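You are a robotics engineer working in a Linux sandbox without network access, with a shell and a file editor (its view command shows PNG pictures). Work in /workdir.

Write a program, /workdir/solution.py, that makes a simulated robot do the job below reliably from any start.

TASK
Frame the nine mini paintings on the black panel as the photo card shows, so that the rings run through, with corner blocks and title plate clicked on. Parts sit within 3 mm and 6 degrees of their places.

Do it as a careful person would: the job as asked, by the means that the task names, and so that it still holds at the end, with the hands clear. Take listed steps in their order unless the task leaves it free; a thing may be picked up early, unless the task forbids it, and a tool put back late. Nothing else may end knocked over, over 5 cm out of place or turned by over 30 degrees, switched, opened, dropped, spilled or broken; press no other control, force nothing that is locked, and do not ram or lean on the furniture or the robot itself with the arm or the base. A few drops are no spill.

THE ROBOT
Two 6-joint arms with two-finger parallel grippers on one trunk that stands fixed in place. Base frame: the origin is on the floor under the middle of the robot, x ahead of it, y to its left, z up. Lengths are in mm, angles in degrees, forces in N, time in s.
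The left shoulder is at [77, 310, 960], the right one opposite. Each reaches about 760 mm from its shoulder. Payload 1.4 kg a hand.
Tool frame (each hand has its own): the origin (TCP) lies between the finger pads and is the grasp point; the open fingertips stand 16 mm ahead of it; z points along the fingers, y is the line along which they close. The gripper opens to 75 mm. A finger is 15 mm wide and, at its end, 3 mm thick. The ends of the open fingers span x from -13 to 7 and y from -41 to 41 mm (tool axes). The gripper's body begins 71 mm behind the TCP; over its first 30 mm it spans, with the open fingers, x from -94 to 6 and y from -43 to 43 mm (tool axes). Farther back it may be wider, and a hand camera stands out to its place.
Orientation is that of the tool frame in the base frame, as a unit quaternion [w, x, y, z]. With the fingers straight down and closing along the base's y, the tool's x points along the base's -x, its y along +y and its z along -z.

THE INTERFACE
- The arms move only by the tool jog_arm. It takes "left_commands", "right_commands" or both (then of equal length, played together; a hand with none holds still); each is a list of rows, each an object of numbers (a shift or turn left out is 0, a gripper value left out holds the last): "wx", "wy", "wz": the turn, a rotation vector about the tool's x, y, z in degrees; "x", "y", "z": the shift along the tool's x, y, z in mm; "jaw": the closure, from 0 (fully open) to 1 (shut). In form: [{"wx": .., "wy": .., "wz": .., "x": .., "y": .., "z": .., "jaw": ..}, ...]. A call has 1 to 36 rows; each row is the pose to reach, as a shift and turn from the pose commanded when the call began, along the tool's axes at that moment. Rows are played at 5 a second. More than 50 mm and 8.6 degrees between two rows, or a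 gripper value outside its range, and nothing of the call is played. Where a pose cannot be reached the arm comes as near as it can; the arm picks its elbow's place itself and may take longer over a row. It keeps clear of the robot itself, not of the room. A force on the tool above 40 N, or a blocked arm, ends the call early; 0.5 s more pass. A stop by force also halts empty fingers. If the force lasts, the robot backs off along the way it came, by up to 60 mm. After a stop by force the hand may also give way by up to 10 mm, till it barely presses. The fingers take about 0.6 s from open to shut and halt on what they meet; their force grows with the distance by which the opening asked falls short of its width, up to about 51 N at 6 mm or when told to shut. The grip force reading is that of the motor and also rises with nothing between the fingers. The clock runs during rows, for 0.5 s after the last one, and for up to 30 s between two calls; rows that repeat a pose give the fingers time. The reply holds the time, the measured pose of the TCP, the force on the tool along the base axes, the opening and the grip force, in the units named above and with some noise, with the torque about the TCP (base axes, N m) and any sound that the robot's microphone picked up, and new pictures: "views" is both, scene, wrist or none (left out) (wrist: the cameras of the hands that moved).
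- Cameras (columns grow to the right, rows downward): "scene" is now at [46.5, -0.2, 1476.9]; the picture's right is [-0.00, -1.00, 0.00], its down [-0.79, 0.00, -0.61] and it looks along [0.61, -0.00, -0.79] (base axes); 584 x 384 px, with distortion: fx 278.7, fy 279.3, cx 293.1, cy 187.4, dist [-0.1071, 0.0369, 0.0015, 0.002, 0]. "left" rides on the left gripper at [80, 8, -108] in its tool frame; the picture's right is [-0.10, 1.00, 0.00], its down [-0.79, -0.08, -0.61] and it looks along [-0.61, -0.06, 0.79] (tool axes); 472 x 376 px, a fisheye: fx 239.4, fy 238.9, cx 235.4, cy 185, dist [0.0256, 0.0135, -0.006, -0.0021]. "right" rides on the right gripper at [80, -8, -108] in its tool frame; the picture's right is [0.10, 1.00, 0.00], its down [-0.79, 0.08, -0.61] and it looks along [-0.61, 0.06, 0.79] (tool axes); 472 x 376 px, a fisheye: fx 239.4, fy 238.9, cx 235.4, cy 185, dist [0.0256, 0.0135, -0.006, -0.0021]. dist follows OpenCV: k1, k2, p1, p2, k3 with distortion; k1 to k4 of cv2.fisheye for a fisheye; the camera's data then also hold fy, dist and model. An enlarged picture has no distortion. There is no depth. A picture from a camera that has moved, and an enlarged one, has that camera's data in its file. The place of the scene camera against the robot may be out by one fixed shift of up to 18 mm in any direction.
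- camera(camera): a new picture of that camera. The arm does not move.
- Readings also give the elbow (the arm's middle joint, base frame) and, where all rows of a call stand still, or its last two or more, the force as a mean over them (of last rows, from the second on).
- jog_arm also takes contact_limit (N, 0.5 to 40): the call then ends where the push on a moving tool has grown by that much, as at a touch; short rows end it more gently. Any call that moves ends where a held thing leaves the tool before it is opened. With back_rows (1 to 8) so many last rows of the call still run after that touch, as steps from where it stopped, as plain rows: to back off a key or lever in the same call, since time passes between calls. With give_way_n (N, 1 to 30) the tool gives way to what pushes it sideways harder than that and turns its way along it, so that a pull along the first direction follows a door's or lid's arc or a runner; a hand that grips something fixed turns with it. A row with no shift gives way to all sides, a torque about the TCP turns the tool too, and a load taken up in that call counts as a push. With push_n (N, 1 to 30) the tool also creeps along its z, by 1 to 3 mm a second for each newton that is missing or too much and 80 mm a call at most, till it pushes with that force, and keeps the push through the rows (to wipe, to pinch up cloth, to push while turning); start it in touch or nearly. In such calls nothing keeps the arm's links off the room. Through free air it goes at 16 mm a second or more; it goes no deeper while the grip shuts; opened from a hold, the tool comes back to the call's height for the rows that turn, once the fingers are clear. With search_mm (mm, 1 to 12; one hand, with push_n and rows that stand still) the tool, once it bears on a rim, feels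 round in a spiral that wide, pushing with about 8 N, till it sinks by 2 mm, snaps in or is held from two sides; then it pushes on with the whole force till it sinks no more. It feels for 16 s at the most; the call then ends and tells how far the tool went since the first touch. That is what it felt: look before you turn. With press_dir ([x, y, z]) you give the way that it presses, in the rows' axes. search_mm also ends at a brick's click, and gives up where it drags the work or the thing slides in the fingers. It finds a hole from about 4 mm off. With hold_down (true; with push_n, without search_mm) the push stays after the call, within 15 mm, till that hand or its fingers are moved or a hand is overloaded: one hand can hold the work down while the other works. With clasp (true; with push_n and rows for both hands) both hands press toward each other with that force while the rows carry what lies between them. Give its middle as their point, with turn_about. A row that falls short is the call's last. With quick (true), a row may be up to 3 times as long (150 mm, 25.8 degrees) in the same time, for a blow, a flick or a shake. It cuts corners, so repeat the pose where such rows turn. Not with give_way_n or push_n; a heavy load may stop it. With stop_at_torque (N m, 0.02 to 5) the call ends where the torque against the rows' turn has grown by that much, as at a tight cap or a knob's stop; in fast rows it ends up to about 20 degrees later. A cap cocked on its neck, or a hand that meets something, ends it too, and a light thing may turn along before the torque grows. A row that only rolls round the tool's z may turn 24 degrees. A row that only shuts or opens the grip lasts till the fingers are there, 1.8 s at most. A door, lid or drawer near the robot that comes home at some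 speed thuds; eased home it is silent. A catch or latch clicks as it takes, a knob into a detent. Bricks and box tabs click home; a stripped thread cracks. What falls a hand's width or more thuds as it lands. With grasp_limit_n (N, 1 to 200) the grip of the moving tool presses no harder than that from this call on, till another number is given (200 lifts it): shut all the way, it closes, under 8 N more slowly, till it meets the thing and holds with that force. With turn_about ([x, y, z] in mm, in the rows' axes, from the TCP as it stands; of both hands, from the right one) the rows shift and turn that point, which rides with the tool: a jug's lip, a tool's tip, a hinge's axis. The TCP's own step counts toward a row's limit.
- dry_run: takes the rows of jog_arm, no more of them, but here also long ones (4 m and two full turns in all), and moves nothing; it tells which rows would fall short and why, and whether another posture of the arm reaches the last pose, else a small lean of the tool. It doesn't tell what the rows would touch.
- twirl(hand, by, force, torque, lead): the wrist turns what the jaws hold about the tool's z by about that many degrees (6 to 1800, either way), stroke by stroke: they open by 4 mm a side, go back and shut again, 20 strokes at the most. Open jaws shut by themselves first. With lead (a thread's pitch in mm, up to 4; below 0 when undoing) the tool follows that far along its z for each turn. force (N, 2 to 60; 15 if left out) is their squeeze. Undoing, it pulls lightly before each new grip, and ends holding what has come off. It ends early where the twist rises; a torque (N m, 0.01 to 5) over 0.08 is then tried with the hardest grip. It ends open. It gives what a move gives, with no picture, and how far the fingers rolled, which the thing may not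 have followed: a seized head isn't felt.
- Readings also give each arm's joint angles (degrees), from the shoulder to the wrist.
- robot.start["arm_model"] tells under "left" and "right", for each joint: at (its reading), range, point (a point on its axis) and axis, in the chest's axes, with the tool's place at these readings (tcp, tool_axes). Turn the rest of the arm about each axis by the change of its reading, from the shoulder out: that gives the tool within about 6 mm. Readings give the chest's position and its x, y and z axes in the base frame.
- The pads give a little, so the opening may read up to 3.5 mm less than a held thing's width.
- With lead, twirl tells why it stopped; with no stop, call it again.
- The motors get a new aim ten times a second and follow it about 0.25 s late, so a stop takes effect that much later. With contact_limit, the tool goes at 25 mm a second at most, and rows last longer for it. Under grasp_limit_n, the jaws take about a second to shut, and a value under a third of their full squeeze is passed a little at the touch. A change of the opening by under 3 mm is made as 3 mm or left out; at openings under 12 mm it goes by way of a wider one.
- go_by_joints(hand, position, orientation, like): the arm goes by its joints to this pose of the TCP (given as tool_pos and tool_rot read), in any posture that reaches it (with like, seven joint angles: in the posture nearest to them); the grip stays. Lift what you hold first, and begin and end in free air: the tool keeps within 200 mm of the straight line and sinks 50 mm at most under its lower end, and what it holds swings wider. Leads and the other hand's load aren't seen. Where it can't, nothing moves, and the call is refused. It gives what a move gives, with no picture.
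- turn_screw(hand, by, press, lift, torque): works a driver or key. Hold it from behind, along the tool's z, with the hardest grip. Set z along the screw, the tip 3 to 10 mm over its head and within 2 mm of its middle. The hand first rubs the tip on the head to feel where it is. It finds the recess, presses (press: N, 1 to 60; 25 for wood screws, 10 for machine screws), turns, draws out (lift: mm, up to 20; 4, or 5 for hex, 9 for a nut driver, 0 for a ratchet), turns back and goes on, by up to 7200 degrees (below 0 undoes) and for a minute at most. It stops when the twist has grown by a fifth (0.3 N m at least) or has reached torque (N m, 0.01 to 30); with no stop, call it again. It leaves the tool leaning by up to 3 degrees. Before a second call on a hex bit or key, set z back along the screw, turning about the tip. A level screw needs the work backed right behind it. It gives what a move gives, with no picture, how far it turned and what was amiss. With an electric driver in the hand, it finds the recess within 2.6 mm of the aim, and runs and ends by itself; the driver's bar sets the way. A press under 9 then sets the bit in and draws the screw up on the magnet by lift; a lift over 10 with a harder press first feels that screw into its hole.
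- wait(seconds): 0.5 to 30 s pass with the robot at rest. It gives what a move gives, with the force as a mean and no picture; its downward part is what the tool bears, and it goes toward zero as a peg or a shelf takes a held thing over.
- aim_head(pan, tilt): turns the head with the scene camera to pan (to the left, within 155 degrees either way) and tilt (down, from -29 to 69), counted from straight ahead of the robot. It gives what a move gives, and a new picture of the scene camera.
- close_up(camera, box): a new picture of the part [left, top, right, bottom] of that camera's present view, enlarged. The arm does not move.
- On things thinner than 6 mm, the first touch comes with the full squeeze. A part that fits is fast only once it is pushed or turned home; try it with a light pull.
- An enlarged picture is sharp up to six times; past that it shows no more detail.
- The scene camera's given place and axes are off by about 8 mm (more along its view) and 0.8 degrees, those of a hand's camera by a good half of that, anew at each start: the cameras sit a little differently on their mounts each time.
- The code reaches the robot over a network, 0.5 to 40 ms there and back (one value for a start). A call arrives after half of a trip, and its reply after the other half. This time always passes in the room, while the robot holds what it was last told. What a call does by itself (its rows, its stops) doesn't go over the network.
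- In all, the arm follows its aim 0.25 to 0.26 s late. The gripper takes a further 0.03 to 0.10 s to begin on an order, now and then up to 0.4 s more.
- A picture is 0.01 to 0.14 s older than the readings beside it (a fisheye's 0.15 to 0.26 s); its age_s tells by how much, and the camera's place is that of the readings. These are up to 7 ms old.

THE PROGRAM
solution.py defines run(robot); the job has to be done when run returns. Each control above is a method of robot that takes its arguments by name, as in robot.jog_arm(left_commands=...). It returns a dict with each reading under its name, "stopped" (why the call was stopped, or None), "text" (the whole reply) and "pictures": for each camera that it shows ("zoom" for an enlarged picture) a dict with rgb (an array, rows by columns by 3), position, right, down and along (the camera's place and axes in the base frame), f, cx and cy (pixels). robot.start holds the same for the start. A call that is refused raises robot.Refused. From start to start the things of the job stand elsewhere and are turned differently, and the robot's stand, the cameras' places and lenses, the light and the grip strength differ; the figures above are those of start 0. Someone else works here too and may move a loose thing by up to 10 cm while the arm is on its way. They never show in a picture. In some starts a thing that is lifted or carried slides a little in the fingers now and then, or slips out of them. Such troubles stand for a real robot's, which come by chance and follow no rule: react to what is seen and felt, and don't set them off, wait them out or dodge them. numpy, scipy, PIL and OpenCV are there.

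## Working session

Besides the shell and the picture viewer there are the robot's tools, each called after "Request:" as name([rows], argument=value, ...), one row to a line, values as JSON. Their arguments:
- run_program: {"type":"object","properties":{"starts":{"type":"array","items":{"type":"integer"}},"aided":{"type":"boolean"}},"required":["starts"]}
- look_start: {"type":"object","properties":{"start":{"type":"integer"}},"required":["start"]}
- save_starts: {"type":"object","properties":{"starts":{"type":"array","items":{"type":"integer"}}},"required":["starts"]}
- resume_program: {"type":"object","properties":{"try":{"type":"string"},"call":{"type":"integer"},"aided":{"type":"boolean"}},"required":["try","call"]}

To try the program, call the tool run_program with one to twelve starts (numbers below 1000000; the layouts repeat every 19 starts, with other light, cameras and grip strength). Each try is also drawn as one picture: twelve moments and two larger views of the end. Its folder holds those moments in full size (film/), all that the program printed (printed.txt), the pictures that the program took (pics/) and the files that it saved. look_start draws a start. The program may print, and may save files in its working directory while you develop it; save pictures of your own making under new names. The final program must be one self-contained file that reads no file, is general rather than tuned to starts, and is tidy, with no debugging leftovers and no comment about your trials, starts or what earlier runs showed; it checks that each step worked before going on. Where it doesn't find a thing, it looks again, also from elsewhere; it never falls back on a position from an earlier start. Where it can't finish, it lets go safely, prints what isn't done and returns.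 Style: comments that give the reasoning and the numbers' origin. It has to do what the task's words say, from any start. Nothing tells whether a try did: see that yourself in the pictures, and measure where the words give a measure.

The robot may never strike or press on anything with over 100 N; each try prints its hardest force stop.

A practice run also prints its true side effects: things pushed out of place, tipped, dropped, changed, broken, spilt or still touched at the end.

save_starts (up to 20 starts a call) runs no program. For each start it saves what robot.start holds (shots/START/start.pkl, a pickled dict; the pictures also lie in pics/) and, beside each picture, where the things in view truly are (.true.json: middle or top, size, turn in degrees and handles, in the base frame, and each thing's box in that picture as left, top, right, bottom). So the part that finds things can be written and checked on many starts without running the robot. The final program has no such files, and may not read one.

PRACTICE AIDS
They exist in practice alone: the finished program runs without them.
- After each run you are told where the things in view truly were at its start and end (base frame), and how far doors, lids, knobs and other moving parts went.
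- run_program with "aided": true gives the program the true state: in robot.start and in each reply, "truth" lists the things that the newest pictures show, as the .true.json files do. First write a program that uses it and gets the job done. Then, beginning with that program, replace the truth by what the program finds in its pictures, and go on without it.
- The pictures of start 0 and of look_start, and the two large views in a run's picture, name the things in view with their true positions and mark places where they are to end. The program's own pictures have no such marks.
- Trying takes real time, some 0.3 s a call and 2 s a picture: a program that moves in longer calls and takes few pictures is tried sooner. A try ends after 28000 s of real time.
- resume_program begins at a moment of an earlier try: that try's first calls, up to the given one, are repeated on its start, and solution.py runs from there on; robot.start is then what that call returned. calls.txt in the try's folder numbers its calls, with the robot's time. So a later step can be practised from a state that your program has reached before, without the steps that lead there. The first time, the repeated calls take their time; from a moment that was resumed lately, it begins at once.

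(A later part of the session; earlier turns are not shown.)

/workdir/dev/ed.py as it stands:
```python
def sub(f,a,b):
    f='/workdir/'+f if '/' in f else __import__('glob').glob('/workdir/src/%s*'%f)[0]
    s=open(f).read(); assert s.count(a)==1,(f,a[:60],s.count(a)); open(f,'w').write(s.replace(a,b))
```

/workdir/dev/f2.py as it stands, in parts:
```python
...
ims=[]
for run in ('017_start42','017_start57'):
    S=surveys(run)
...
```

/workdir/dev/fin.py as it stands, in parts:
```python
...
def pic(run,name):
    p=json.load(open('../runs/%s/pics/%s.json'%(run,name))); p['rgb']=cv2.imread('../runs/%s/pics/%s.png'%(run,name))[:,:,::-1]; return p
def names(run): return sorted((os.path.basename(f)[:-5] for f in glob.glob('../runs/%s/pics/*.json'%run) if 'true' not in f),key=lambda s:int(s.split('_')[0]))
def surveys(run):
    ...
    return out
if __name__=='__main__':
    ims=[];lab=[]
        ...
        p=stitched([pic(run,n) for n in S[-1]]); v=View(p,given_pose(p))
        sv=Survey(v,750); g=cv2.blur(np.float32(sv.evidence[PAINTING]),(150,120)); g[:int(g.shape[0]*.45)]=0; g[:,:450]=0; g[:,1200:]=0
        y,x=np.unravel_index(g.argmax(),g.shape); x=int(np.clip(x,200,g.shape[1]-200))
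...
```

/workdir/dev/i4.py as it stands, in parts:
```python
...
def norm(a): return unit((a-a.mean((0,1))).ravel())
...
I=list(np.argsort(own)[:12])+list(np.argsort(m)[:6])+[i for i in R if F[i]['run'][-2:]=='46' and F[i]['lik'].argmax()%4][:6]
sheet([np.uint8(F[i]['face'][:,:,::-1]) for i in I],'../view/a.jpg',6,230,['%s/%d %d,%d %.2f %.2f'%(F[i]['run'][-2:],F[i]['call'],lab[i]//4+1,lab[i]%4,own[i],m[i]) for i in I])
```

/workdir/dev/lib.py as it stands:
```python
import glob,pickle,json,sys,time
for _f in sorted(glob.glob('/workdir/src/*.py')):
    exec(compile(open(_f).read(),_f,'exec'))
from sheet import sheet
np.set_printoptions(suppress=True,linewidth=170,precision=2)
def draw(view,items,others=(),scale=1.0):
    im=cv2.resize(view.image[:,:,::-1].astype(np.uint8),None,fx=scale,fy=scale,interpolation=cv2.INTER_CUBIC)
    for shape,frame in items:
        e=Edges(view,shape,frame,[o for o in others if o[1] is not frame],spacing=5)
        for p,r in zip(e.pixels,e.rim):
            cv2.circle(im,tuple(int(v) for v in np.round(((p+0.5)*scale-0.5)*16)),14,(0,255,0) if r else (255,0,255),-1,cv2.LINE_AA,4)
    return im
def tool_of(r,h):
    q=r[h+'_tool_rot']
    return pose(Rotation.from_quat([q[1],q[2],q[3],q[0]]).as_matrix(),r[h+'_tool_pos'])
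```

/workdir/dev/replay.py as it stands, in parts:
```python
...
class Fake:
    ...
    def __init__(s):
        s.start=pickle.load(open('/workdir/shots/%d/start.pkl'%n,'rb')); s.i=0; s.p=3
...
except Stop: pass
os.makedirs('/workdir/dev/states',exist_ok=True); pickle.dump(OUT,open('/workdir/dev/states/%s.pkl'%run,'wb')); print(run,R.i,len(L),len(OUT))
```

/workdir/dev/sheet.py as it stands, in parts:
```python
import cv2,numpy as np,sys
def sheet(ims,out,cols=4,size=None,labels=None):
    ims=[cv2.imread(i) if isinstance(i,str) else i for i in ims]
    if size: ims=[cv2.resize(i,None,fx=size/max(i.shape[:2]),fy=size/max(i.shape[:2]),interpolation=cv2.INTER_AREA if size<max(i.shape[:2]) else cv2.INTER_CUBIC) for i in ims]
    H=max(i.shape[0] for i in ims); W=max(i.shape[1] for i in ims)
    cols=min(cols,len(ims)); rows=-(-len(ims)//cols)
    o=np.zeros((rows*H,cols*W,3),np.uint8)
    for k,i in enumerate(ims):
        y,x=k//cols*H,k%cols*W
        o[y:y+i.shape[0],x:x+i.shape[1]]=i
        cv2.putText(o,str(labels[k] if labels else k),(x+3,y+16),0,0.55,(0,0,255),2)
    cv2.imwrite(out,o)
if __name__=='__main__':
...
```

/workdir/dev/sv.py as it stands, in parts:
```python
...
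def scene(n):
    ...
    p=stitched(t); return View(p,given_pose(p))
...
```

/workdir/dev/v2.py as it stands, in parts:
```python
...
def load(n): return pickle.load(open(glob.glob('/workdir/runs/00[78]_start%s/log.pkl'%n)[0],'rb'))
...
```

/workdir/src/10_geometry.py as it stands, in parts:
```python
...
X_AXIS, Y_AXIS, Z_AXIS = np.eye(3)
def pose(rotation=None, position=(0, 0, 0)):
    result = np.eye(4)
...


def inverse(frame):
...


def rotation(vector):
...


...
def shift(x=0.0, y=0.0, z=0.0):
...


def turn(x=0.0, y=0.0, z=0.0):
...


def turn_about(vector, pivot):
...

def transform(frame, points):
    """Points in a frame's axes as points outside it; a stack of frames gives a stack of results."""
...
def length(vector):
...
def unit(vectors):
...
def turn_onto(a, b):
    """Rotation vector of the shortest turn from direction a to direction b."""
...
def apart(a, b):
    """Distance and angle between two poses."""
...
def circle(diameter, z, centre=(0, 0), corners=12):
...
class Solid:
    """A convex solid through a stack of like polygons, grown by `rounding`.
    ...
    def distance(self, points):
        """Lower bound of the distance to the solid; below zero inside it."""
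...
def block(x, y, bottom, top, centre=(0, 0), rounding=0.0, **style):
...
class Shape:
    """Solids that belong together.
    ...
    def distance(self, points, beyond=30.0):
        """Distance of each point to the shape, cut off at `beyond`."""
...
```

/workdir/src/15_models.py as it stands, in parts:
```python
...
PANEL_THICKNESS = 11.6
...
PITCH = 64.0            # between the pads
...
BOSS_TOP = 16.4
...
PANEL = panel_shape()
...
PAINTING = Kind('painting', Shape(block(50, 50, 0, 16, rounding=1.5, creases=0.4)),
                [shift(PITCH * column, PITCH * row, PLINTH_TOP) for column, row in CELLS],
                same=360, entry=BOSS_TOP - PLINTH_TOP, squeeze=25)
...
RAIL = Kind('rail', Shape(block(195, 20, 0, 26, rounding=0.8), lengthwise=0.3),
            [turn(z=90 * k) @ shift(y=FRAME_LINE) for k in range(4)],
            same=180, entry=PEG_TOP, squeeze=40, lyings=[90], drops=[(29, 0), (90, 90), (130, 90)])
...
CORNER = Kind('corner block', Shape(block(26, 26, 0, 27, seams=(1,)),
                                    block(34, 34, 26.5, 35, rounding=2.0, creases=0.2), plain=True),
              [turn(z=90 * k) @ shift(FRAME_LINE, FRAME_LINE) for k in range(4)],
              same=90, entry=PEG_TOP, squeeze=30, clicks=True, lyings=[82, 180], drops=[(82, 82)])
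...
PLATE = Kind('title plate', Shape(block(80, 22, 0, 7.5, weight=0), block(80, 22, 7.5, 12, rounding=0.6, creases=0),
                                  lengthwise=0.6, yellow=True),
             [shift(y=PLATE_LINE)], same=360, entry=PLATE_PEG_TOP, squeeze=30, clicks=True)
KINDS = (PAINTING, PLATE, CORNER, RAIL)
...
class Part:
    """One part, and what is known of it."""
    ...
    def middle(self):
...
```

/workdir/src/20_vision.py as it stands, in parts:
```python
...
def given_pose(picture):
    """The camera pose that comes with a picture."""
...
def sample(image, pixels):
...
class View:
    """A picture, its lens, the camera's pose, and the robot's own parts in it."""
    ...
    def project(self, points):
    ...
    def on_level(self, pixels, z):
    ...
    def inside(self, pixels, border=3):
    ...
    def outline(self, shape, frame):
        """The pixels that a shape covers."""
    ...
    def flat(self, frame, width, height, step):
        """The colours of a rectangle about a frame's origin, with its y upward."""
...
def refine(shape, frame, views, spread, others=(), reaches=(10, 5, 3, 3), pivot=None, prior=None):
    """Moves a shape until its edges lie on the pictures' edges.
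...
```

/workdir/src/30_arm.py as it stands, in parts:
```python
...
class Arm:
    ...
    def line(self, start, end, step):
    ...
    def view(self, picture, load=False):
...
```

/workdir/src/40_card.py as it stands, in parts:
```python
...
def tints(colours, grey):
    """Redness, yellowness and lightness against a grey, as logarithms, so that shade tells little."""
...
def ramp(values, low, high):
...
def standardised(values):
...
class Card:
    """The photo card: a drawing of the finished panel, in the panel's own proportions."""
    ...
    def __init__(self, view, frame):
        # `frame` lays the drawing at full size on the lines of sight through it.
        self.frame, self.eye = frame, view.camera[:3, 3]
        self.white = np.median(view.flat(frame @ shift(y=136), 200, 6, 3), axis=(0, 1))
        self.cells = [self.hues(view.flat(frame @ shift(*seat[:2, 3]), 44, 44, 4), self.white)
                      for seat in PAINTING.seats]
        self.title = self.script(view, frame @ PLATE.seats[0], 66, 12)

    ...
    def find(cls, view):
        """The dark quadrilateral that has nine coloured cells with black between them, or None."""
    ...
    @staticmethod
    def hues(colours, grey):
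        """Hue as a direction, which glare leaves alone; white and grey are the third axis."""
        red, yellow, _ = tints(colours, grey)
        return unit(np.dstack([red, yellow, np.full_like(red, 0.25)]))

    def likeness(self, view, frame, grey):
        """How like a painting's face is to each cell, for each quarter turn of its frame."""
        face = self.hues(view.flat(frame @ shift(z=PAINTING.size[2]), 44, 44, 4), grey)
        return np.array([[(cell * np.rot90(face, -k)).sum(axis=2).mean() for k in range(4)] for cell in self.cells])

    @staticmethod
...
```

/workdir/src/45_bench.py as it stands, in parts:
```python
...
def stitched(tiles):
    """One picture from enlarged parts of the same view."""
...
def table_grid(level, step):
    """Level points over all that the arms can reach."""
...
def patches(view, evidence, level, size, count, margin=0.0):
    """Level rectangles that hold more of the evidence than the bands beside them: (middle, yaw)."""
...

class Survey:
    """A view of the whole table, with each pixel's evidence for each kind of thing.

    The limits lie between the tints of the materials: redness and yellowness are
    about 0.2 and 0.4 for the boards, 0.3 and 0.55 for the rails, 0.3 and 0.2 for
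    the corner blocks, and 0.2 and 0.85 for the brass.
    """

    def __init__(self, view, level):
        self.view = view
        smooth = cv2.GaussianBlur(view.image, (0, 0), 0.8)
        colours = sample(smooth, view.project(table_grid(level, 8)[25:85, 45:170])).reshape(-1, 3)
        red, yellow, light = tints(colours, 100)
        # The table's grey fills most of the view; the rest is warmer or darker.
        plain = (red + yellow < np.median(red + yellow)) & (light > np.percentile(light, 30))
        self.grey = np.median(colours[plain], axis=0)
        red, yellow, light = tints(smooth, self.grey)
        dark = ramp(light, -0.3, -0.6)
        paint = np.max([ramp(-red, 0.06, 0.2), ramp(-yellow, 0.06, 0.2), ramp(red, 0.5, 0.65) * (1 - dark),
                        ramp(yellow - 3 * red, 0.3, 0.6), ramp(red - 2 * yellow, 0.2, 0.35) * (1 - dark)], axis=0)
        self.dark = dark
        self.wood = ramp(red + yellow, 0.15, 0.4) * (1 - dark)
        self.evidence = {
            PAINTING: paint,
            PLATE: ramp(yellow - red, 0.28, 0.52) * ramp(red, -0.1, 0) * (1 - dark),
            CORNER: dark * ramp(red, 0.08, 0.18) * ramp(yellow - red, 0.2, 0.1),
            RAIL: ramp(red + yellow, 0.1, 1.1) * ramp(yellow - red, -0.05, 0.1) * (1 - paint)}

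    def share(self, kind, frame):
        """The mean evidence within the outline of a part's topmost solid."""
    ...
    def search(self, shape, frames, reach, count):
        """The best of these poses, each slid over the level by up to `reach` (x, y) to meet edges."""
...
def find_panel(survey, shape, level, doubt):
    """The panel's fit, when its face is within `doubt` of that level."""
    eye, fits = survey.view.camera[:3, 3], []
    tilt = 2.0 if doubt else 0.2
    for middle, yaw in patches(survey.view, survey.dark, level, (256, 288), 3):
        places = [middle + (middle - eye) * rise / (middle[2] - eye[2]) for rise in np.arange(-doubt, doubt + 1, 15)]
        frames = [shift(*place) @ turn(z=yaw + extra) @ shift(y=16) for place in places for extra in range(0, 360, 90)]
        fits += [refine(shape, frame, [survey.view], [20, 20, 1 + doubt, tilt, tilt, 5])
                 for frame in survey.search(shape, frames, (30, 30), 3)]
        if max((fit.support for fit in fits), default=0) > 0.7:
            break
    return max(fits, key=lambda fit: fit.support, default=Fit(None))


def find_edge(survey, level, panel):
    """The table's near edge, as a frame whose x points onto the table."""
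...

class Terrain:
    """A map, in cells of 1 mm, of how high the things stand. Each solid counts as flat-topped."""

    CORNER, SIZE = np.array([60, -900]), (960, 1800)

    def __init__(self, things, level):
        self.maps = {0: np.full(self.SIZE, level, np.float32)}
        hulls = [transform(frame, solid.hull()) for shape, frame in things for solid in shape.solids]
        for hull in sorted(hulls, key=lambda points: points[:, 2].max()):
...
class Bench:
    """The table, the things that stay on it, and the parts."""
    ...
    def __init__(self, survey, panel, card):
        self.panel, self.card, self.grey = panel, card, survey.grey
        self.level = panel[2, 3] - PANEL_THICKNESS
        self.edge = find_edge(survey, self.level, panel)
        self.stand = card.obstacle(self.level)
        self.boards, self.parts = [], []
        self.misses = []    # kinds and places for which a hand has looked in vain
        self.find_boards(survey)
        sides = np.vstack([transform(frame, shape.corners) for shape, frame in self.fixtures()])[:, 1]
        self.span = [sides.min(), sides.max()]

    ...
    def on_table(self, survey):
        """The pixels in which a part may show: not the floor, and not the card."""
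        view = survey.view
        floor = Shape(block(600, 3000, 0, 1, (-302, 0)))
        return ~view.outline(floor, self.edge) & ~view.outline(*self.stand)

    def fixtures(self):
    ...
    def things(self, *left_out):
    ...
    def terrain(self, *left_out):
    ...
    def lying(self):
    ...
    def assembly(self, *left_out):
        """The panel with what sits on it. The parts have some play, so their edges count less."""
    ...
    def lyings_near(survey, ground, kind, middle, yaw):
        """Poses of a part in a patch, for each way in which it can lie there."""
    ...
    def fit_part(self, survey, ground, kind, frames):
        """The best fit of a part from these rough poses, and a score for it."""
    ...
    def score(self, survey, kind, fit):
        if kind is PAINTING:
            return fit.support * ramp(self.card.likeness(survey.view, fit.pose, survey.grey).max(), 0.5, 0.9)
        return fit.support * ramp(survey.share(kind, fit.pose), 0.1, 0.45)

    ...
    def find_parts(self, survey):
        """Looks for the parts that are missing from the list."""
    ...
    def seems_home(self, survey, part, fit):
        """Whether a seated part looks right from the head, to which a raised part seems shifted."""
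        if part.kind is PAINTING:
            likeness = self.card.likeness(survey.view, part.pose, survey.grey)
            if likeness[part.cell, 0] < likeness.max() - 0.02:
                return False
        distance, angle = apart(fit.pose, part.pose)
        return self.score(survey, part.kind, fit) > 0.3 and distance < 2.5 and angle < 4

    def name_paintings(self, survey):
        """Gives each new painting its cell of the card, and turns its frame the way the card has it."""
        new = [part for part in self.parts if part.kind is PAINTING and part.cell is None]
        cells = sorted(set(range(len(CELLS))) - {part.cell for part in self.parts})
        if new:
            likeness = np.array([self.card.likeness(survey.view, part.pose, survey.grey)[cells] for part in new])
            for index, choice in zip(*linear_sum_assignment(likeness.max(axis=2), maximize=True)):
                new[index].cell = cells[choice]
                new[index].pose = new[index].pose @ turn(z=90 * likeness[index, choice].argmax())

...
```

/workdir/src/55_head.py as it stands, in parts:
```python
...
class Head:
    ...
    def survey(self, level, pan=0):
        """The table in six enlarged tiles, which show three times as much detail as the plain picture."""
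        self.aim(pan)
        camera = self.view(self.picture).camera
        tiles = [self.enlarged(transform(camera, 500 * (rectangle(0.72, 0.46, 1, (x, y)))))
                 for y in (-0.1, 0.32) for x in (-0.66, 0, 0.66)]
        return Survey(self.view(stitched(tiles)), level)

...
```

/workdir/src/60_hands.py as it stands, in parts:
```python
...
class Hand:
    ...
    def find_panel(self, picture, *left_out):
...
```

```bash
cd /workdir/dev; cp -r ../src src_bak_018; cat > st.py <<'E'
from fin import *
KN={k.name:k for k in KINDS}
_cards={}
def card_of(run):
    if run not in _cards:
        N=names(run)
        for i,n in enumerate(N[:40]):
            if 'zoom' in n and i and 'scene' in N[i-1] and pic(run,n)['f']>900:
                q=pic(run,n); _cards[run]=Card.find(View(q,given_pose(q)))
                if _cards[run]: break
    return _cards[run]
def states(run): return pickle.load(open('states/%s.pkl'%run,'rb'))
def view_at(e): return View(dict(rgb=cv2.imdecode(e['image'],1),f=e['f'],cx=e['centre'][0],cy=e['centre'][1]),e['camera'])
def bench_at(run,s,sv=None):
    b=Bench.__new__(Bench); b.card=card_of(run)
    for k in('panel','edge','boards','level','span'): setattr(b,k,s[k])
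    b.span=list(b.span); b.stand=(Shape(Solid(s['stand'][0])),s['stand'][1]); b.misses=[(KN[k],p) for k,p in s['misses']]; b.parts=[]
    for d in s['parts']:
        p=Part(KN[d['kind']],d['pose'],d['cell']); p.seat,p.home,p.clicked,p.looks=d['seat'],d['home'],d['clicked'],d['looks']; b.parts.append(p)
    if sv is not None and 'find_sides' in globals(): b.sides=find_sides(sv,b.edge)
    return b
RUNS=sorted(os.path.basename(f)[:-4] for f in glob.glob('states/*.pkl'))
E
cat > d1.py <<'E'
from st import *
run='017_start42'; e=states(run)[0]; v=view_at(e); b=bench_at(run,e['after']); sv=Survey(v,b.level)
for p in b.parts:
    if p.kind is RAIL: print(p.seat,p.pose[:3,3])
old=[p for p in e['before']['parts'] if p['kind']=='rail' and p['seat'] is None][0]['pose']; print('old',old)
b.parts=[p for p in b.parts if not(p.kind is RAIL and p.seat is None)]
f=refine(RAIL.shape,old,[v],[4,4,.5,.5,.5,5],b.things(),(5,3,3)); print('review',f.support,f.pose[:3,3],sv.share(RAIL,f.pose))
free=b.on_table(sv)
for part in b.lying(): free&=~v.outline(part.shape,part.pose)
g=b.terrain()
for m,yaw in patches(v,sv.evidence[RAIL]*free,b.level+18,(195,24),10,6):
    s,f=b.fit_part(sv,g,RAIL,b.lyings_near(sv,g,RAIL,m,yaw)); print(m,yaw,'%.2f'%s,f.support,f.pose[:3,3],f.pose[:3,2])
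cv2.imwrite('../view/a.jpg',np.uint8(255*sv.evidence[RAIL]*free)[100:600])
E
python3 d1.py
```

```text
2 [321.55 -61.78 766.  ]
3 [ 432.44 -172.9   766.  ]
1 [432.67  49.1  766.  ]
None [ 919.66 -779.52  764.38]
old [[  -1.      0.02    0.    419.45]
 [   0.      0.      1.   -219.89]
 [   0.02    1.     -0.    765.21]
 [   0.      0.      0.      1.  ]]
review 0.7661705324669762 [ 418.77 -220.93  765.26] 0.2543739676475525
[ 415.   -205.    772.38] 0.0 0.34 0.7845166755794011 [ 419.25 -195.26  764.38] [ 0. -1. -0.]
[ 560.   -757.5   772.38] 87.0 0.32 0.3954876349849357 [ 544.36 -766.11  764.4 ] [ 1.   -0.08 -0.  ]
[ 475.   -757.5   772.38] 87.0 0.23 0.29339112641100223 [ 456.7  -777.04  764.38] [ 1.   -0.01 -0.  ]
[ 890.   -760.    772.38] 84.0 0.36 0.4254578066902268 [ 893.69 -778.24  764.38] [ 1.   -0.05 -0.  ]
[ 395.   -757.5   772.38] 87.0 0.30 0.34944836695664466 [ 387.85 -776.34  764.38] [ 1.   -0.04 -0.  ]
[365.   215.   772.38] 108.0 0.14 0.3148406587984294 [372.44 205.06 772.88] [-0.57 -0.16  0.81]
[ 722.5  -757.5   772.38] 87.0 0.23 0.2986672408040349 [ 733.99 -778.29  754.38] [0. 0. 1.]
[ 640.   -760.    772.38] 87.0 0.23 0.3097175496548033 [ 643.41 -765.64  764.39] [ 0.99 -0.1  -0.  ]
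[ 802.5  -760.    772.38] 87.0 0.26 0.350314727841102 [ 803.59 -778.56  754.38] [0. 0. 1.]
[ 867.5  -767.5   772.38] 63.0 0.23 0.28926598282188426 [ 871.27 -752.16  764.36] [ 0.9  -0.44  0.  ]
```

View /workdir/view/a.jpg

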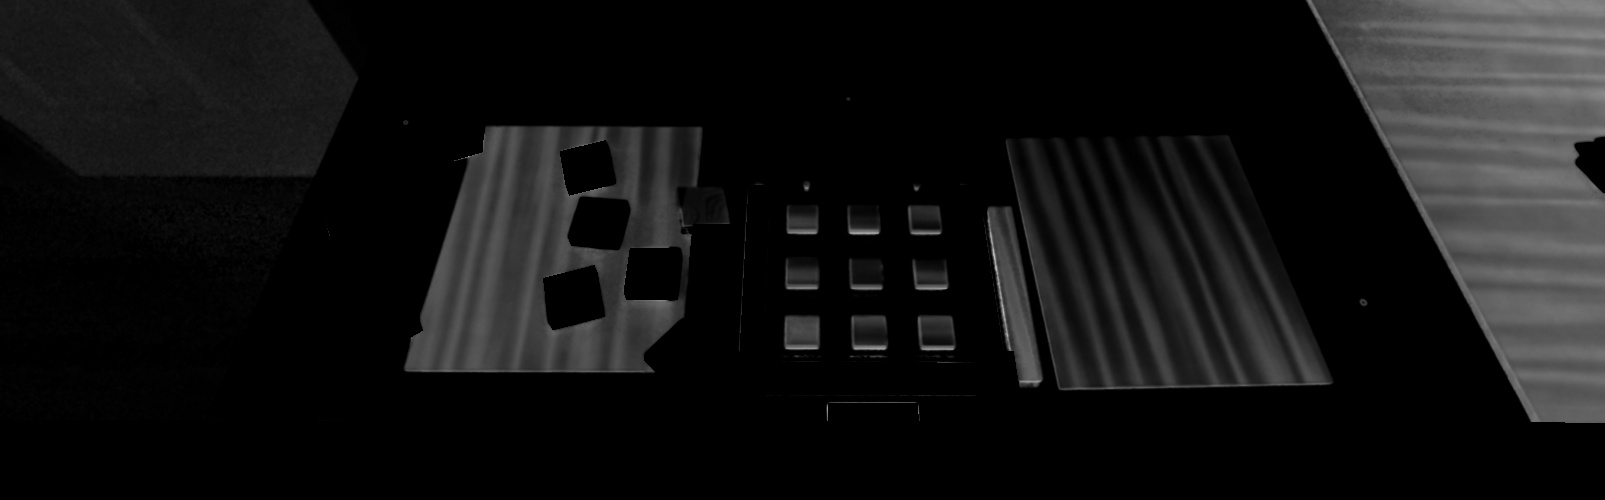

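```bash
cd /workdir/dev; python3 - <<'E'
import re,glob,numpy as np
np.set_printoptions(suppress=True,precision=2,linewidth=200)
D={}
for f in sorted(glob.glob('../runs/01[367]*/trace.txt')):
    for l in open(f):
        m=re.search(r'^ *(\d+) +\d+ +loc (\w+) s([\d.]+) n(\d+)/(\d+) (NONE)?',l)
        if m: D.setdefault(m[2],[]).append((float(m[3]),int(m[4]),f.split('/')[2][-2:],int(m[1]),m[6] or ''))
for k,v in D.items():
    ok=[x for x in v if not x[4]]
    print(k,len(v),'n',np.percentile([x[1] for x in ok],[0,1,5,25,50]),'s',np.percentile([x[0] for x in ok],[0,1,5,25,50]))
    print('   ',*['%.2f/%d@%s:%d'%x[:4] for x in sorted(ok,key=lambda x:x[1])[:8]])
    print('   ',*['%.2f/%d@%s:%d'%x[:4] for x in sorted(ok)[:8]])
    print('   none',*['%.2f/%d@%s:%d'%x[:4] for x in v if x[4]][:12])
E
```

```text
panel 1332 n [117.  148.  191.9 312.  492. ] s [0.5  0.58 0.62 0.69 0.74]
    0.89/117@47:852 0.89/118@47:849 0.82/124@47:846 0.87/125@47:843 0.86/128@38:1090 0.81/134@38:737 0.83/137@47:1006 0.81/140@38:1087
    0.50/543@46:843 0.52/485@46:839 0.54/575@48:354 0.56/443@39:583 0.56/456@39:577 0.56/527@39:539 0.56/542@52:719 0.56/583@48:351
   none 0.42/650@46:683 0.45/752@46:711 0.37/661@46:739 0.44/754@46:767 0.27/504@46:796
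pain 320 n [ 47.    88.75 132.   159.   169.  ] s [0.66 0.72 0.74 0.8  0.83]
    0.88/47@42:560 0.66/57@42:557 0.78/62@52:656 0.87/85@50:539 0.88/110@52:695 0.84/119@48:334 0.87/123@39:484 0.86/123@42:394
    0.66/57@42:557 0.70/175@47:486 0.71/156@44:526 0.72/150@47:467 0.72/160@47:483 0.72/173@44:481 0.72/177@40:800 0.72/185@46:395
   none 0.15/161@50:458 0.39/103@52:672 0.50/83@52:685 0.49/149@42:752
rail 145 n [ 56.    65.44  88.   105.   111.  ] s [0.61 0.64 0.68 0.74 0.8 ]
    0.84/56@42:84 0.81/65@46:168 0.74/66@39:629 0.88/67@47:602 0.89/73@48:553 0.90/74@47:614 0.87/79@48:550 0.74/87@48:583
    0.61/124@46:545 0.64/107@39:632 0.64/109@47:551 0.64/126@46:542 0.66/120@46:539 0.67/110@47:554 0.68/111@47:563 0.68/115@39:605
   none
corn 162 n [106.   115.12 135.   159.   165.  ] s [0.66 0.69 0.79 0.84 0.88]
    0.81/106@38:1058 0.80/114@38:1061 0.87/116@38:1064 0.90/116@38:1070 0.90/117@38:597 0.86/117@38:1067 0.90/118@38:591 0.90/135@38:912
    0.66/171@52:551 0.67/169@52:545 0.70/146@47:885 0.70/158@47:888 0.76/170@39:251 0.77/164@47:817 0.78/164@39:245 0.78/168@39:248
   none 0.28/163@38:1010 0.26/149@38:1117 0.35/85@38:1166 0.62/144@38:1190 0.38/116@38:1239
titl 48 n [ 39.    41.76  50.2  103.5  117.  ] s [0.47 0.5  0.73 0.79 0.83]
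    0.79/39@49:704 0.83/45@49:701 0.84/46@49:698 0.93/60@49:681 0.93/63@49:672 0.93/66@49:675 0.93/68@49:678 0.79/82@49:737
    0.47/112@46:37 0.53/105@46:34 0.73/298@52:202 0.74/110@49:796 0.76/295@40:68 0.76/298@40:71 0.77/201@50:63 0.77/208@50:66
   none 0.09/272@40:58
```

```bash
cd /workdir/dev; python3 - <<'E'
from ed import sub
sub('40','''        self.white = np.median(view.flat(frame @ shift(y=136), 200, 6, 3), axis=(0, 1))
        self.cells = [self.hues(view.flat(frame @ shift(*seat[:2, 3]), 44, 44, 4), self.white)
                      for seat in PAINTING.seats]
''','''        self.cells = [self.rings(view, frame @ shift(*seat[:2, 3])) for seat in PAINTING.seats]
''')
sub('40','''    def hues(colours, grey):
        """Hue as a direction, which glare leaves alone; white and grey are the third axis."""
        red, yellow, _ = tints(colours, grey)
        return unit(np.dstack([red, yellow, np.full_like(red, 0.25)]))

    def likeness(self, view, frame, grey):
        """How like a painting's face is to each cell, for each quarter turn of its frame."""
        face = self.hues(view.flat(frame @ shift(z=PAINTING.size[2]), 44, 44, 4), grey)
        return np.array([[(cell * np.rot90(face, -k)).sum(axis=2).mean() for k in range(4)] for cell in self.cells])
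''','''    def rings(view, frame):
        """The borders between a face's colours. Glare adds white, which goes with the channels' mean."""
        colours = view.flat(frame, 44, 44, 2)
        colours -= colours.mean(axis=2, keepdims=True)
        return cv2.GaussianBlur(colours, (0, 0), 0.7) - cv2.GaussianBlur(colours, (0, 0), 3)

    def likeness(self, view, frame):
        """How like a painting's face is to each cell, for each quarter turn of its frame.

        It is over 0.7 for the right one and at least 0.08 less for all others.
        """
        face = self.rings(view, frame @ shift(z=PAINTING.size[2]))
        return np.array([[standardised(cell) @ standardised(np.rot90(face, -k)) for k in range(4)]
                         for cell in self.cells])
''')
sub('45','''class Survey:
    """A view of the whole table, with each pixel's evidence for each kind of thing.
''','''def pad_patterns(view, level, count):
    """Where three by three light squares lie at the pitch of the panel's pads: (middle, yaw)."""
    step = 4
    grid, ticks = table_grid(level, step), np.arange(-120, 121, step)
    top = np.log(sample(cv2.GaussianBlur(view.image.max(axis=2), (0, 0), 1.5), view.project(grid))[..., 0] + 10)
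    top, yaws, responses = np.pad(top, len(ticks) // 2, 'edge'), np.arange(0, 90, 3), []
    for yaw in yaws:
        local = np.dstack(np.meshgrid(ticks, ticks, indexing='ij')) @ rotation((0, 0, yaw))[:2, :2]
        pads = (np.abs((local + PITCH / 2) % PITCH - PITCH / 2) < 20).all(axis=2)
        field = (np.abs(local) < 1.5 * PITCH).all(axis=2)
        responses.append(cv2.matchTemplate(top, np.float32(field * (pads - pads[field].mean())), cv2.TM_CCORR))
    best, found = np.max(responses, axis=0), []
    for _ in range(count):
        peak = np.unravel_index(best.argmax(), best.shape)
        found.append((grid[peak], yaws[np.argmax([response[peak] for response in responses])]))
        best[np.linalg.norm(grid - grid[peak], axis=2) < PITCH / 2] = 0
    return found


class Survey:
    """A view of the table, with each pixel's evidence for each kind of thing.
''')
sub('45','''    def __init__(self, view, level):
        self.view = view
        smooth = cv2.GaussianBlur(view.image, (0, 0), 0.8)
        colours = sample(smooth, view.project(table_grid(level, 8)[25:85, 45:170])).reshape(-1, 3)
        red, yellow, light = tints(colours, 100)
        # The table's grey fills most of the view; the rest is warmer or darker.
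        plain = (red + yellow < np.median(red + yellow)) & (light > np.percentile(light, 30))
        self.grey = np.median(colours[plain], axis=0)
        red, yellow, light = tints(smooth, self.grey)
''','''    def __init__(self, view, places):
        # The table's grey is at most of the places; the rest is warmer or darker.
        self.view, smooth, pixels = view, cv2.GaussianBlur(view.image, (0, 0), 0.8), view.project(places)
        colours = sample(smooth, pixels[view.inside(pixels)])
        red, yellow, light = tints(colours, 100)
        plain = (red + yellow <= np.median(red + yellow)) & (light >= np.percentile(light, 30))
        red, yellow, light = tints(smooth, np.median(colours[plain], axis=0))
''')
sub('45','''        self.dark = dark
        self.wood = ramp(red + yellow, 0.15, 0.4) * (1 - dark)
        self.evidence = {
            PAINTING: paint,
''','''        self.wood = ramp(red + yellow, 0.15, 0.4) * (1 - dark)
        self.bare = (1 - ramp(red + yellow, 0.15, 0.4)) * ramp(light, -0.9, -0.6)
        self.glare = ramp(light, 0.03, 0.12) * ramp(smooth.min(axis=2), 170, 210)
        self.evidence = {
            PAINTING: np.maximum(paint, self.glare),
''')
sub('45','''    for middle, yaw in patches(survey.view, survey.dark, level, (256, 288), 3):
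        places = [middle + (middle - eye) * rise / (middle[2] - eye[2]) for rise in np.arange(-doubt, doubt + 1, 15)]
        frames = [shift(*place) @ turn(z=yaw + extra) @ shift(y=16) for place in places for extra in range(0, 360, 90)]
        fits += [refine(shape, frame, [survey.view], [20, 20, 1 + doubt, tilt, tilt, 5])
                 for frame in survey.search(shape, frames, (30, 30), 3)]
''','''    for middle, yaw in pad_patterns(survey.view, level + BOSS_TOP, 6):
        places = [middle + (middle - eye) * rise / (middle[2] - eye[2]) for rise in np.arange(-doubt, doubt + 1, 15)]
        frames = [shift(*place - BOSS_TOP * Z_AXIS) @ turn(z=yaw + extra) for place in places for extra in range(0, 360, 90)]
        fits += [refine(shape, frame, [survey.view], [20, 20, 1 + doubt, tilt, tilt, 5])
                 for frame in survey.search(shape, frames, (12, 12), 3)]
''')
sub('45','''class Terrain:''','''def find_sides(survey, edge):
    """How far the grey top reaches each way along its edge. The boards hide half of its depth at the most."""
    x, y = np.meshgrid(np.arange(20, 600, 10.0), np.arange(-1100, 1101, 10.0))
    pixels = survey.view.project(transform(edge, np.dstack([x, y, 0 * x])))
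    bare = (sample(np.float32(survey.bare), pixels)[..., 0] * survey.view.inside(pixels)).mean(axis=1) > 0.25
    return y[bare, 0].min(initial=-500), y[bare, 0].max(initial=500)


class Terrain:''')
sub('45','''        self.panel, self.card, self.grey = panel, card, survey.grey
        self.level = panel[2, 3] - PANEL_THICKNESS
        self.edge = find_edge(survey, self.level, panel)
''','''        self.panel, self.card = panel, card
        self.level = panel[2, 3] - PANEL_THICKNESS
        self.edge = find_edge(survey, self.level, panel)
        self.sides = find_sides(survey, self.edge)
''')
sub('45','''        floor = Shape(block(600, 3000, 0, 1, (-302, 0)))
        return ~view.outline(floor, self.edge) & ~view.outline(*self.stand)
''','''        pixels = np.dstack(np.meshgrid(np.arange(view.width), np.arange(view.height)))
        x, y, _ = np.moveaxis(transform(inverse(self.edge), view.on_level(pixels, self.level)), -1, 0)
        return (x > -2) & (y > self.sides[0] - 20) & (y < self.sides[1] + 20) & ~view.outline(*self.stand)
''')
sub('45','self.card.likeness(survey.view, fit.pose, survey.grey).max(), 0.5, 0.9)','self.card.likeness(survey.view, fit.pose).max(), 0.3, 0.7)')
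sub('45','self.card.likeness(survey.view, part.pose, survey.grey)\n','self.card.likeness(survey.view, part.pose)\n')
sub('45','self.card.likeness(survey.view, part.pose, survey.grey)[cells]','self.card.likeness(survey.view, part.pose)[cells]')
sub('55','return Survey(self.view(stitched(tiles)), level)','return Survey(self.view(stitched(tiles)), table_grid(level, 8)[25:85, 45:170])')
E
cat >> st.py <<'E'
def head_survey(v,level=750): return Survey(v,table_grid(level,8)[25:85,45:170])
def firsts():
    """first head views: (name, view, card)"""
    import sv as _s
    from v2 import load
    for n in range(19,38):
        v=_s.scene(n); L=load(n); p=[e['reply']['pictures']['zoom'] for e in L['log'] if e['tag']=='card'][0]; c=Card.find(View(p,given_pose(p)))
        if c is None:
            p=[e['reply']['pictures']['scene'] for e in L['log'] if e['tag']=='head'][0]
            p=dict(p,rgb=cv2.undistort(p['rgb'],np.array([[p['f'],0,p['cx']],[0,p['f'],p['cy']],[0,0,1]]),np.array(p['dist'])),model=None); c=Card.find(View(p,given_pose(p)))
        yield n,v,c
    for d in sorted(glob.glob('../runs/01[3678]*')):
        run=os.path.basename(d); p=stitched([pic(run,n) for n in surveys(run)[0]]); yield int(run.split('start')[1]),View(p,given_pose(p)),card_of(run)
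E
sed -i 's/Survey(v,750)/Survey(v,table_grid(750,8)[25:85,45:170])/' fin.py
cat > d2.py <<'E'
from st import *
for n,v,c in firsts():
    sv=head_survey(v); t0=time.time(); pp=pad_patterns(v,766,6); t1=time.time(); f=find_panel(sv,PANEL,750,45)
    e=find_edge(sv,f.pose[2,3]-11.6,f.pose)
    print(n,'%.2f'%f.support,'rank',int(np.argmin([length(m[:2]-f.pose[:2,3]) for m,_ in pp])),'%.1f %.1fs'%(t1-t0,time.time()-t1),np.round(np.array(find_sides(sv,e))+e[1,3]),end=' | ' if n%2 else '\n',flush=True)
print()
for run in RUNS:
    o=[]
    for e in states(run)[::2]:
        v=view_at(e); b=bench_at(run,e['after']); f=find_panel(head_survey(v,b.level),b.assembly(),b.panel[2,3],0); o.append('%.2f/%.0f'%(f.support,max(apart(f.pose,b.panel))))
    print(run,*o)
E
python3 d2.py
```

```text
19 0.79 rank 0 0.1 0.4s [-638.  962.] | 20 0.80 rank 0 0.1 0.4s [-825.  985.]
21 0.79 rank 0 0.1 0.4s [-512.  898.] | 22 0.77 rank 0 0.1 0.4s [-679.  951.]
23 0.77 rank 0 0.1 0.4s [-675.  535.] | 24 0.78 rank 0 0.1 0.4s [-611.  959.]
25 0.77 rank 0 0.1 0.4s [-706.  924.] | 26 0.75 rank 0 0.1 0.4s [-866.  944.]
27 0.78 rank 0 0.1 0.4s [-819.  701.] | 28 0.80 rank 0 0.1 0.4s [-769.  931.]
29 0.79 rank 0 0.1 0.4s [-725.  925.] | 30 0.79 rank 0 0.1 0.4s [-875.  965.]
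31 0.78 rank 0 0.1 0.4s [-548.  922.] | 32 0.82 rank 0 0.1 0.4s [-614.  606.]
33 0.81 rank 0 0.1 0.4s [-626.  584.] | 34 0.75 rank 0 0.1 0.4s [-825.  945.]
35 0.77 rank 0 0.1 0.4s [-852.  668.] | 36 0.79 rank 0 0.1 0.4s [-837.  913.]
37 0.77 rank 0 0.1 0.4s [-673.  917.] | 38 0.78 rank 0 0.1 0.4s [-677.  983.]
40 0.80 rank 0 0.1 0.4s [-807.  793.]
39 0.77 rank 0 0.1 0.4s [-815.  945.] | 47 0.82 rank 0 0.1 0.4s [-776.  904.] | 50 0.78 rank 0 0.1 0.4s [-893.  987.]
52 0.77 rank 0 0.1 0.4s [-606. 1014.]
42 0.80 rank 0 0.1 0.4s [-659.  551.]
44 0.78 rank 0 0.1 0.4s [-708.  952.]
46 0.81 rank 0 0.1 0.4s [-827.  683.]
48 0.79 rank 0 0.1 0.4s [-694.  996.]
49 0.78 rank 0 0.1 0.4s [-605.  965.] | Traceback (most recent call last):
  File "/workdir/dev/d2.py", line 2, in <module>
    for n,v,c in firsts():
                 ~~~~~~^^
  File "/workdir/dev/st.py", line 35, in firsts
    run=os.path.basename(d); p=stitched([pic(run,n) for n in surveys(run)[0]]); yield int(run.split('start')[1]),View(p,given_pose(p)),card_of(run)
                                                                                                                                       ~~~~~~~^^^^^
  File "/workdir/dev/st.py", line 11, in card_of
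    return _cards[run]
           ~~~~~~^^^^^
KeyError: '017_start57'
```

```bash
cd /workdir/dev; python3 - <<'E'
from ed import sub
sub('45','''    """How far the grey top reaches each way along its edge. The boards hide half of its depth at the most."""
    x, y = np.meshgrid(np.arange(20, 600, 10.0), np.arange(-1100, 1101, 10.0))
    pixels = survey.view.project(transform(edge, np.dstack([x, y, 0 * x])))
    bare = (sample(np.float32(survey.bare), pixels)[..., 0] * survey.view.inside(pixels)).mean(axis=1) > 0.25
    return y[bare, 0].min(initial=-500), y[bare, 0].max(initial=500)
''','''    """How far the grey top reaches each way along its edge. Of its nearer 500 mm, a board covers 300."""
    sides = []
    for side in (-1, 1):
        x, y = np.meshgrid(np.arange(20, 520, 10.0), side * np.arange(400, 1100, 10.0))
        pixels = survey.view.project(transform(edge, np.dstack([x, y, 0 * x])))
        share = (sample(np.float32(survey.bare), pixels)[..., 0] * survey.view.inside(pixels)).mean(axis=1)
        beyond = [share[row:row + 6].max() < 0.3 for row in range(len(share) - 1)]
        sides.append(y[(beyond + [True]).index(True), 0])
    return sides
''')
sub('dev/st.py',"    return _cards[run]","    return _cards.get(run)")
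E
python3 d2.py
```

```text
19 0.79 rank 0 0.1 0.4s [-648.  712.] | 20 0.80 rank 0 0.1 0.4s [-525.  945.]
21 0.79 rank 0 0.1 0.4s [-522.  708.] | 22 0.77 rank 0 0.1 0.4s [-689.  911.]
23 0.77 rank 0 0.1 0.4s [-685.  545.] | 24 0.78 rank 0 0.1 0.4s [-621.  919.]
25 0.77 rank 0 0.1 0.4s [-716.  574.] | 26 0.75 rank 0 0.1 0.4s [-566.  834.]
27 0.78 rank 0 0.1 0.4s [-519.  711.] | 28 0.80 rank 0 0.1 0.4s [-779.  891.]
29 0.79 rank 0 0.1 0.4s [-735.  625.] | 30 0.79 rank 0 0.1 0.4s [-605.  805.]
31 0.78 rank 0 0.1 0.4s [-558.  882.] | 32 0.82 rank 0 0.1 0.4s [-624.  606.]
33 0.81 rank 0 0.1 0.4s [-636.  594.] | 34 0.75 rank 0 0.1 0.4s [-535.  875.]
35 0.77 rank 0 0.1 0.4s [-562.  678.] | 36 0.79 rank 0 0.1 0.4s [-487.  753.]
37 0.77 rank 0 0.1 0.4s [-683.  787.] | 38 0.78 rank 0 0.1 0.4s [-687.  933.]
40 0.80 rank 0 0.1 0.4s [-517.  723.]
39 0.77 rank 0 0.1 0.4s [-525.  765.] | 47 0.82 rank 0 0.1 0.4s [-786.  444.] | 50 0.78 rank 0 0.1 0.4s [-583.  957.]
52 0.77 rank 0 0.1 0.4s [-616.  964.]
42 0.80 rank 0 0.1 0.4s [-669.  561.]
44 0.78 rank 0 0.1 0.4s [-718.  922.]
46 0.81 rank 0 0.1 0.4s [-537.  693.]
48 0.79 rank 0 0.1 0.4s [-694.  936.]
49 0.78 rank 0 0.1 0.4s [-615.  935.] | 57 0.66 rank 3 0.1 1.2s [-978.  992.] | 
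016_start39 0.77/0 0.79/1
016_start47 0.80/0 0.79/0 0.79/0 0.78/0 0.78/0 0.80/0
016_start50 0.76/0 0.79/0 0.80/0 0.80/0
016_start52 0.79/0 0.81/0 0.82/0
017_start42 0.78/0 0.82/0 0.82/0 0.82/0 0.83/0 0.83/0 0.81/0
017_start44 0.76/0 0.79/1 0.80/1 0.83/0
017_start46 0.78/1 0.77/0 0.77/0 0.77/0 0.84/0
017_start48 0.79/1 0.84/0
017_start49 0.78/1 0.82/0 0.82/0
```

```bash
cd /workdir/dev; cat > d3.py <<'E'
"""real vs junk stats: (support, colour)"""
from st import *
def colour(b,sv,kind,fit):
    if kind is PAINTING:
        m=sv.view.outline(Shape(block(44,44,15,16)),fit.pose)
        return b.card.likeness(sv.view,fit.pose).max(),sv.glare[m].mean() if m.any() else 0,sv.share(kind,fit.pose)
    return sv.share(kind,fit.pose),0,0
def junk(b,sv,tag):
    out=[]; free=b.on_table(sv)
    for part in b.lying(): free&=~sv.view.outline(part.shape,part.pose)
    g=b.terrain()
    for kind in KINDS:
        size, margin = {RAIL: ((195, 24), 6), CORNER: ((38, 38), 8), PLATE: ((80, 22), 2)}.get(kind, ((54, 54), 2))
        for m,yaw in patches(sv.view,sv.evidence[kind]*free,b.level+5+kind.middle[2],size,4,margin):
            s,f=b.fit_part(sv,g,kind,b.lyings_near(sv,g,kind,m,yaw))
            if f is None: continue
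            mid=transform(f.pose,kind.middle)
            if all(o.shape.distance(transform(inverse(o.pose),mid[None]))[0]>6 for o in b.lying()):
                cov=sv.view.outline(kind.shape,f.pose)
                out.append((tag,kind.name,False,f.support,*colour(b,sv,kind,f),free[cov].mean(),f.count,mid))
    return out
def real(b,sv,tag):
    out=[]
    for p in b.parts:
        f=refine(p.shape,p.pose,[sv.view],[4,4,.5,.5,.5,5],b.things(p),(5,3,3))
        out.append((tag,p.kind.name,True if p.seat is None else 2,f.support,*colour(b,sv,p.kind,f),1,f.count,p.middle()))
    return out
if __name__=='__main__':
  O=[]
  if sys.argv[1]=='a':
    for n,v,c in firsts():
        if n==57: continue
        sv=head_survey(v); f=find_panel(sv,PANEL,750,45); fix=turn_about(turn_onto(f.pose[:3,2],Z_AXIS),v.camera[:3,3]); v.camera=fix@v.camera
        c.frame=fix@c.frame
        b=Bench(sv,fix@f.pose,c); b.find_parts(sv); print(n,len(b.parts),end='; ',flush=True)
        O+=real(b,sv,n)+junk(b,sv,n)
  else:
    for run in RUNS:
        S=states(run); last=-99
        for e in S:
            if e['call']-last<30 or (run[-2:]=='42' and e['call']>400) or len(e['after']['parts'])<18: continue
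            last=e['call']; v=view_at(e); sv=head_survey(v,e['after']['level']); b=bench_at(run,e['after'],sv); tag='%s:%d'%(run[-2:],e['call'])
            if run[-2:]=='42': b.parts=[p for p in b.parts if p.seat is not None]; b.find_parts(sv)
            O+=real(b,sv,tag)+junk(b,sv,tag)
  pickle.dump(O,open('junk_%s.pkl'%sys.argv[1],'wb'))
E
export OMP_NUM_THREADS=1; (timeout 550 python3 d3.py a & timeout 550 python3 d3.py b; wait) 2>&1 | tail; cat > d4.py <<'E'
from lib import *
O=pickle.load(open('junk_a.pkl','rb'))+pickle.load(open('junk_b.pkl','rb'))
ims=[]
for k in KINDS:
    im=np.full((420,420,3),255,np.uint8)
    for t in np.arange(0,1.01,.1):
        p=int(10+400*t); cv2.line(im,(p,10),(p,410),(220,)*3); cv2.line(im,(10,p),(410,p),(220,)*3)
    for o in O:
        if o[1]==k.name: cv2.circle(im,(int(10+400*o[3]),int(410-400*max(o[4],0))),3 if o[2]!=2 else 2,[(0,0,255) if o[7]>.5 else (255,150,255),(0,160,0),(255,120,0)][int(o[2])],-1 if o[5]<.5 else 1)
    ims.append(im)
    R=sorted([o for o in O if o[1]==k.name and o[2]],key=lambda o:o[3])[:4]+sorted([o for o in O if o[1]==k.name and o[2]],key=lambda o:o[4])[:4]
    J=sorted([o for o in O if o[1]==k.name and not o[2]],key=lambda o:-o[3])[:6]
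    print(k.name); print('  R',*['%s/%d %.2f,%.2f,g%.1f;'%(o[0],o[2],*o[3:6]) for o in R]); print('  J',*['%s %.2f,%.2f,g%.1f,e%.1f,f%.1f,n%d%s;'%(o[0],*o[3:9],o[9].round()) for o in J])
sheet(ims,'../view/a.jpg',4,None,[k.name for k in KINDS])
E
python3 d4.py
```

```text
19 18; 20 18; 21 18; 22 18; 23 18; 24 18; 25 18; 26 18; 27 17; 28 18; 29 18; 30 18; 31 18; 32 18; 33 18; 34 18; 35 18; 36 17; 37 18; 38 18; 40 18; 39 18; 47 18; 50 18; 52 18; 42 17; 44 18; 46 18; 48 18; 49 18; painting
  R 23/1 0.53,0.58,g0.0; 39:626/2 0.59,0.99,g0.0; 35/1 0.61,0.64,g0.2; 40/1 0.62,0.48,g0.0; 46:326/1 0.62,0.21,g0.0; 40/1 0.62,0.48,g0.0; 21/1 0.64,0.49,g0.0; 36/1 0.64,0.54,g0.2;
  J 42:303 0.79,0.19,g0.5,e0.4,f1.0,n36[515. 109. 768.]; 49:831 0.59,0.78,g0.2,e0.8,f0.1,n48[480. -74. 803.]; 49:734 0.59,0.78,g0.2,e0.8,f0.1,n48[480. -74. 803.]; 47 0.52,0.16,g0.2,e0.1,f1.0,n40[ 565. -184.  768.]; 27 0.48,0.41,g0.4,e0.7,f1.0,n30[670. 285. 757.]; 47 0.48,0.45,g0.4,e0.4,f1.0,n33[612.  38. 753.];
title plate
  R 30/1 0.63,0.44,g0.0; 25/1 0.64,0.68,g0.0; 52/1 0.65,0.53,g0.0; 50:465/2 0.70,0.48,g0.0; 52:733/2 0.72,0.39,g0.0; 46/1 0.87,0.39,g0.0; 52:669/2 0.71,0.39,g0.0; 52:276/2 0.71,0.39,g0.0;
  J 27 0.28,0.18,g0.0,e0.0,f1.0,n24[670. 253. 760.]; 27 0.23,0.19,g0.0,e0.0,f1.0,n26[654. 266. 759.]; 27 0.17,0.14,g0.0,e0.0,f1.0,n24[644. 245. 760.]; 27 0.13,0.12,g0.0,e0.0,f1.0,n23[679. 296. 755.];
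corner block
  R 42/1 0.51,0.81,g0.0; 23/1 0.56,0.81,g0.0; 28/1 0.65,0.60,g0.0; 46:326/2 0.66,0.94,g0.0; 42/1 0.95,0.24,g0.0; 42:303/1 0.95,0.24,g0.0; 22/1 0.93,0.25,g0.0; 32/1 0.94,0.28,g0.0;
  J 48:255 0.73,0.42,g0.0,e0.0,f1.0,n40[ 340. -114.  798.]; 33 0.66,0.17,g0.0,e0.0,f1.0,n24[511. -72. 810.]; 46 0.54,0.18,g0.0,e0.0,f1.0,n31[603.  10. 800.]; 48:681 0.52,0.38,g0.0,e0.0,f0.3,n44[ 417. -153.  813.]; 46:326 0.52,0.41,g0.0,e0.0,f0.3,n42[396. 333. 795.]; 39:337 0.49,0.36,g0.0,e0.0,f1.0,n37[407. 110. 805.];
rail
  R 37/1 0.35,0.42,g0.0; 22/1 0.36,0.43,g0.0; 35/1 0.39,0.40,g0.0; 34/1 0.39,0.42,g0.0; 42:303/2 0.84,0.23,g0.0; 42:303/2 0.88,0.25,g0.0; 42:303/1 0.79,0.25,g0.0; 42/1 0.96,0.28,g0.0;
  J 21 0.93,0.37,g0.0,e0.0,f1.0,n54[ 630. -126.  774.]; 35 0.87,0.48,g0.0,e0.0,f1.0,n63[ 524. -177.  780.]; 36 0.58,0.35,g0.0,e0.0,f0.7,n96[ 493. -160.  800.]; 27 0.58,0.41,g0.0,e0.0,f0.6,n92[ 509. -232.  784.]; 46:913 0.52,0.34,g0.0,e0.0,f0.7,n52[ 550. -528.  767.]; 47 0.50,0.37,g0.0,e0.0,f0.6,n49[ 441. -785.  749.];
```

View /workdir/view/a.jpg

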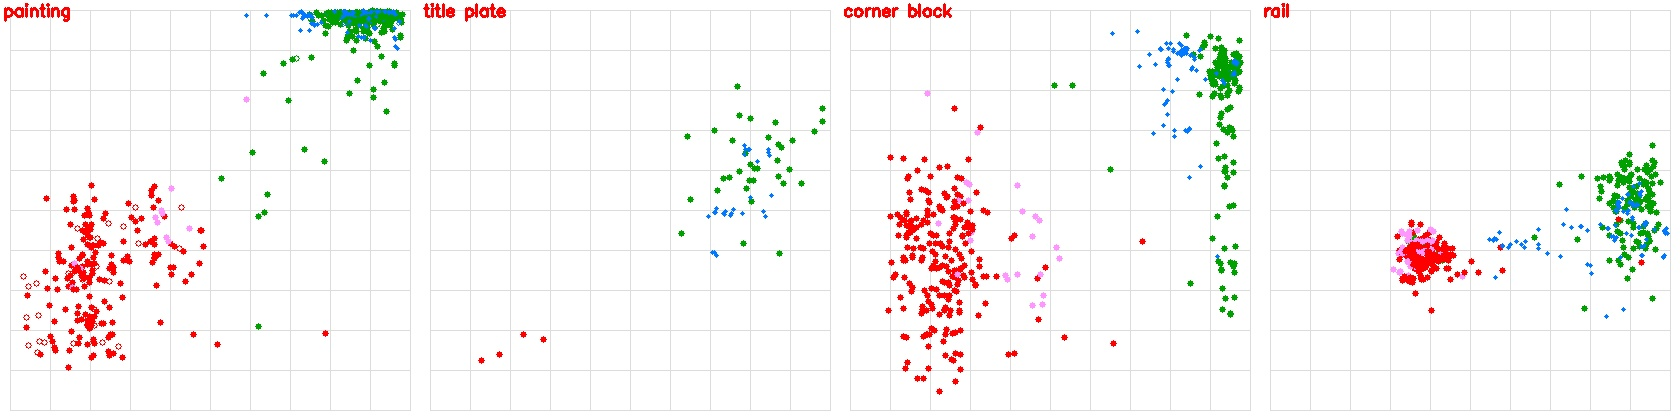

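```bash
cd /workdir/dev; cat >> st.py <<'E'
def first_bench(v,c,find=True):
    sv=head_survey(v); f=find_panel(sv,PANEL,750,45); fix=turn_about(turn_onto(f.pose[:3,2],Z_AXIS),v.camera[:3,3]); v.camera=fix@v.camera
    c.frame=fix@c.frame; b=Bench(sv,fix@f.pose,c)
    if find: b.find_parts(sv)
    return sv,b
E
cat > d5.py <<'E'
from st import *
ims=[];lab=[]
for n,v,c in firsts():
    if str(n) not in sys.argv[1:]: continue
    sv,b=first_bench(v,c); th=b.things(); im=draw(v,th,th); m=b.on_table(sv); im[~m]//=2; ims.append(np.ascontiguousarray(im[130:560,100:1540])); lab.append('%d: %d'%(n,len(b.parts)))
sheet(ims,'../view/a.jpg',1,None,lab)
E
python3 d5.py 27 36 35 37
```

```text
(no output)
```

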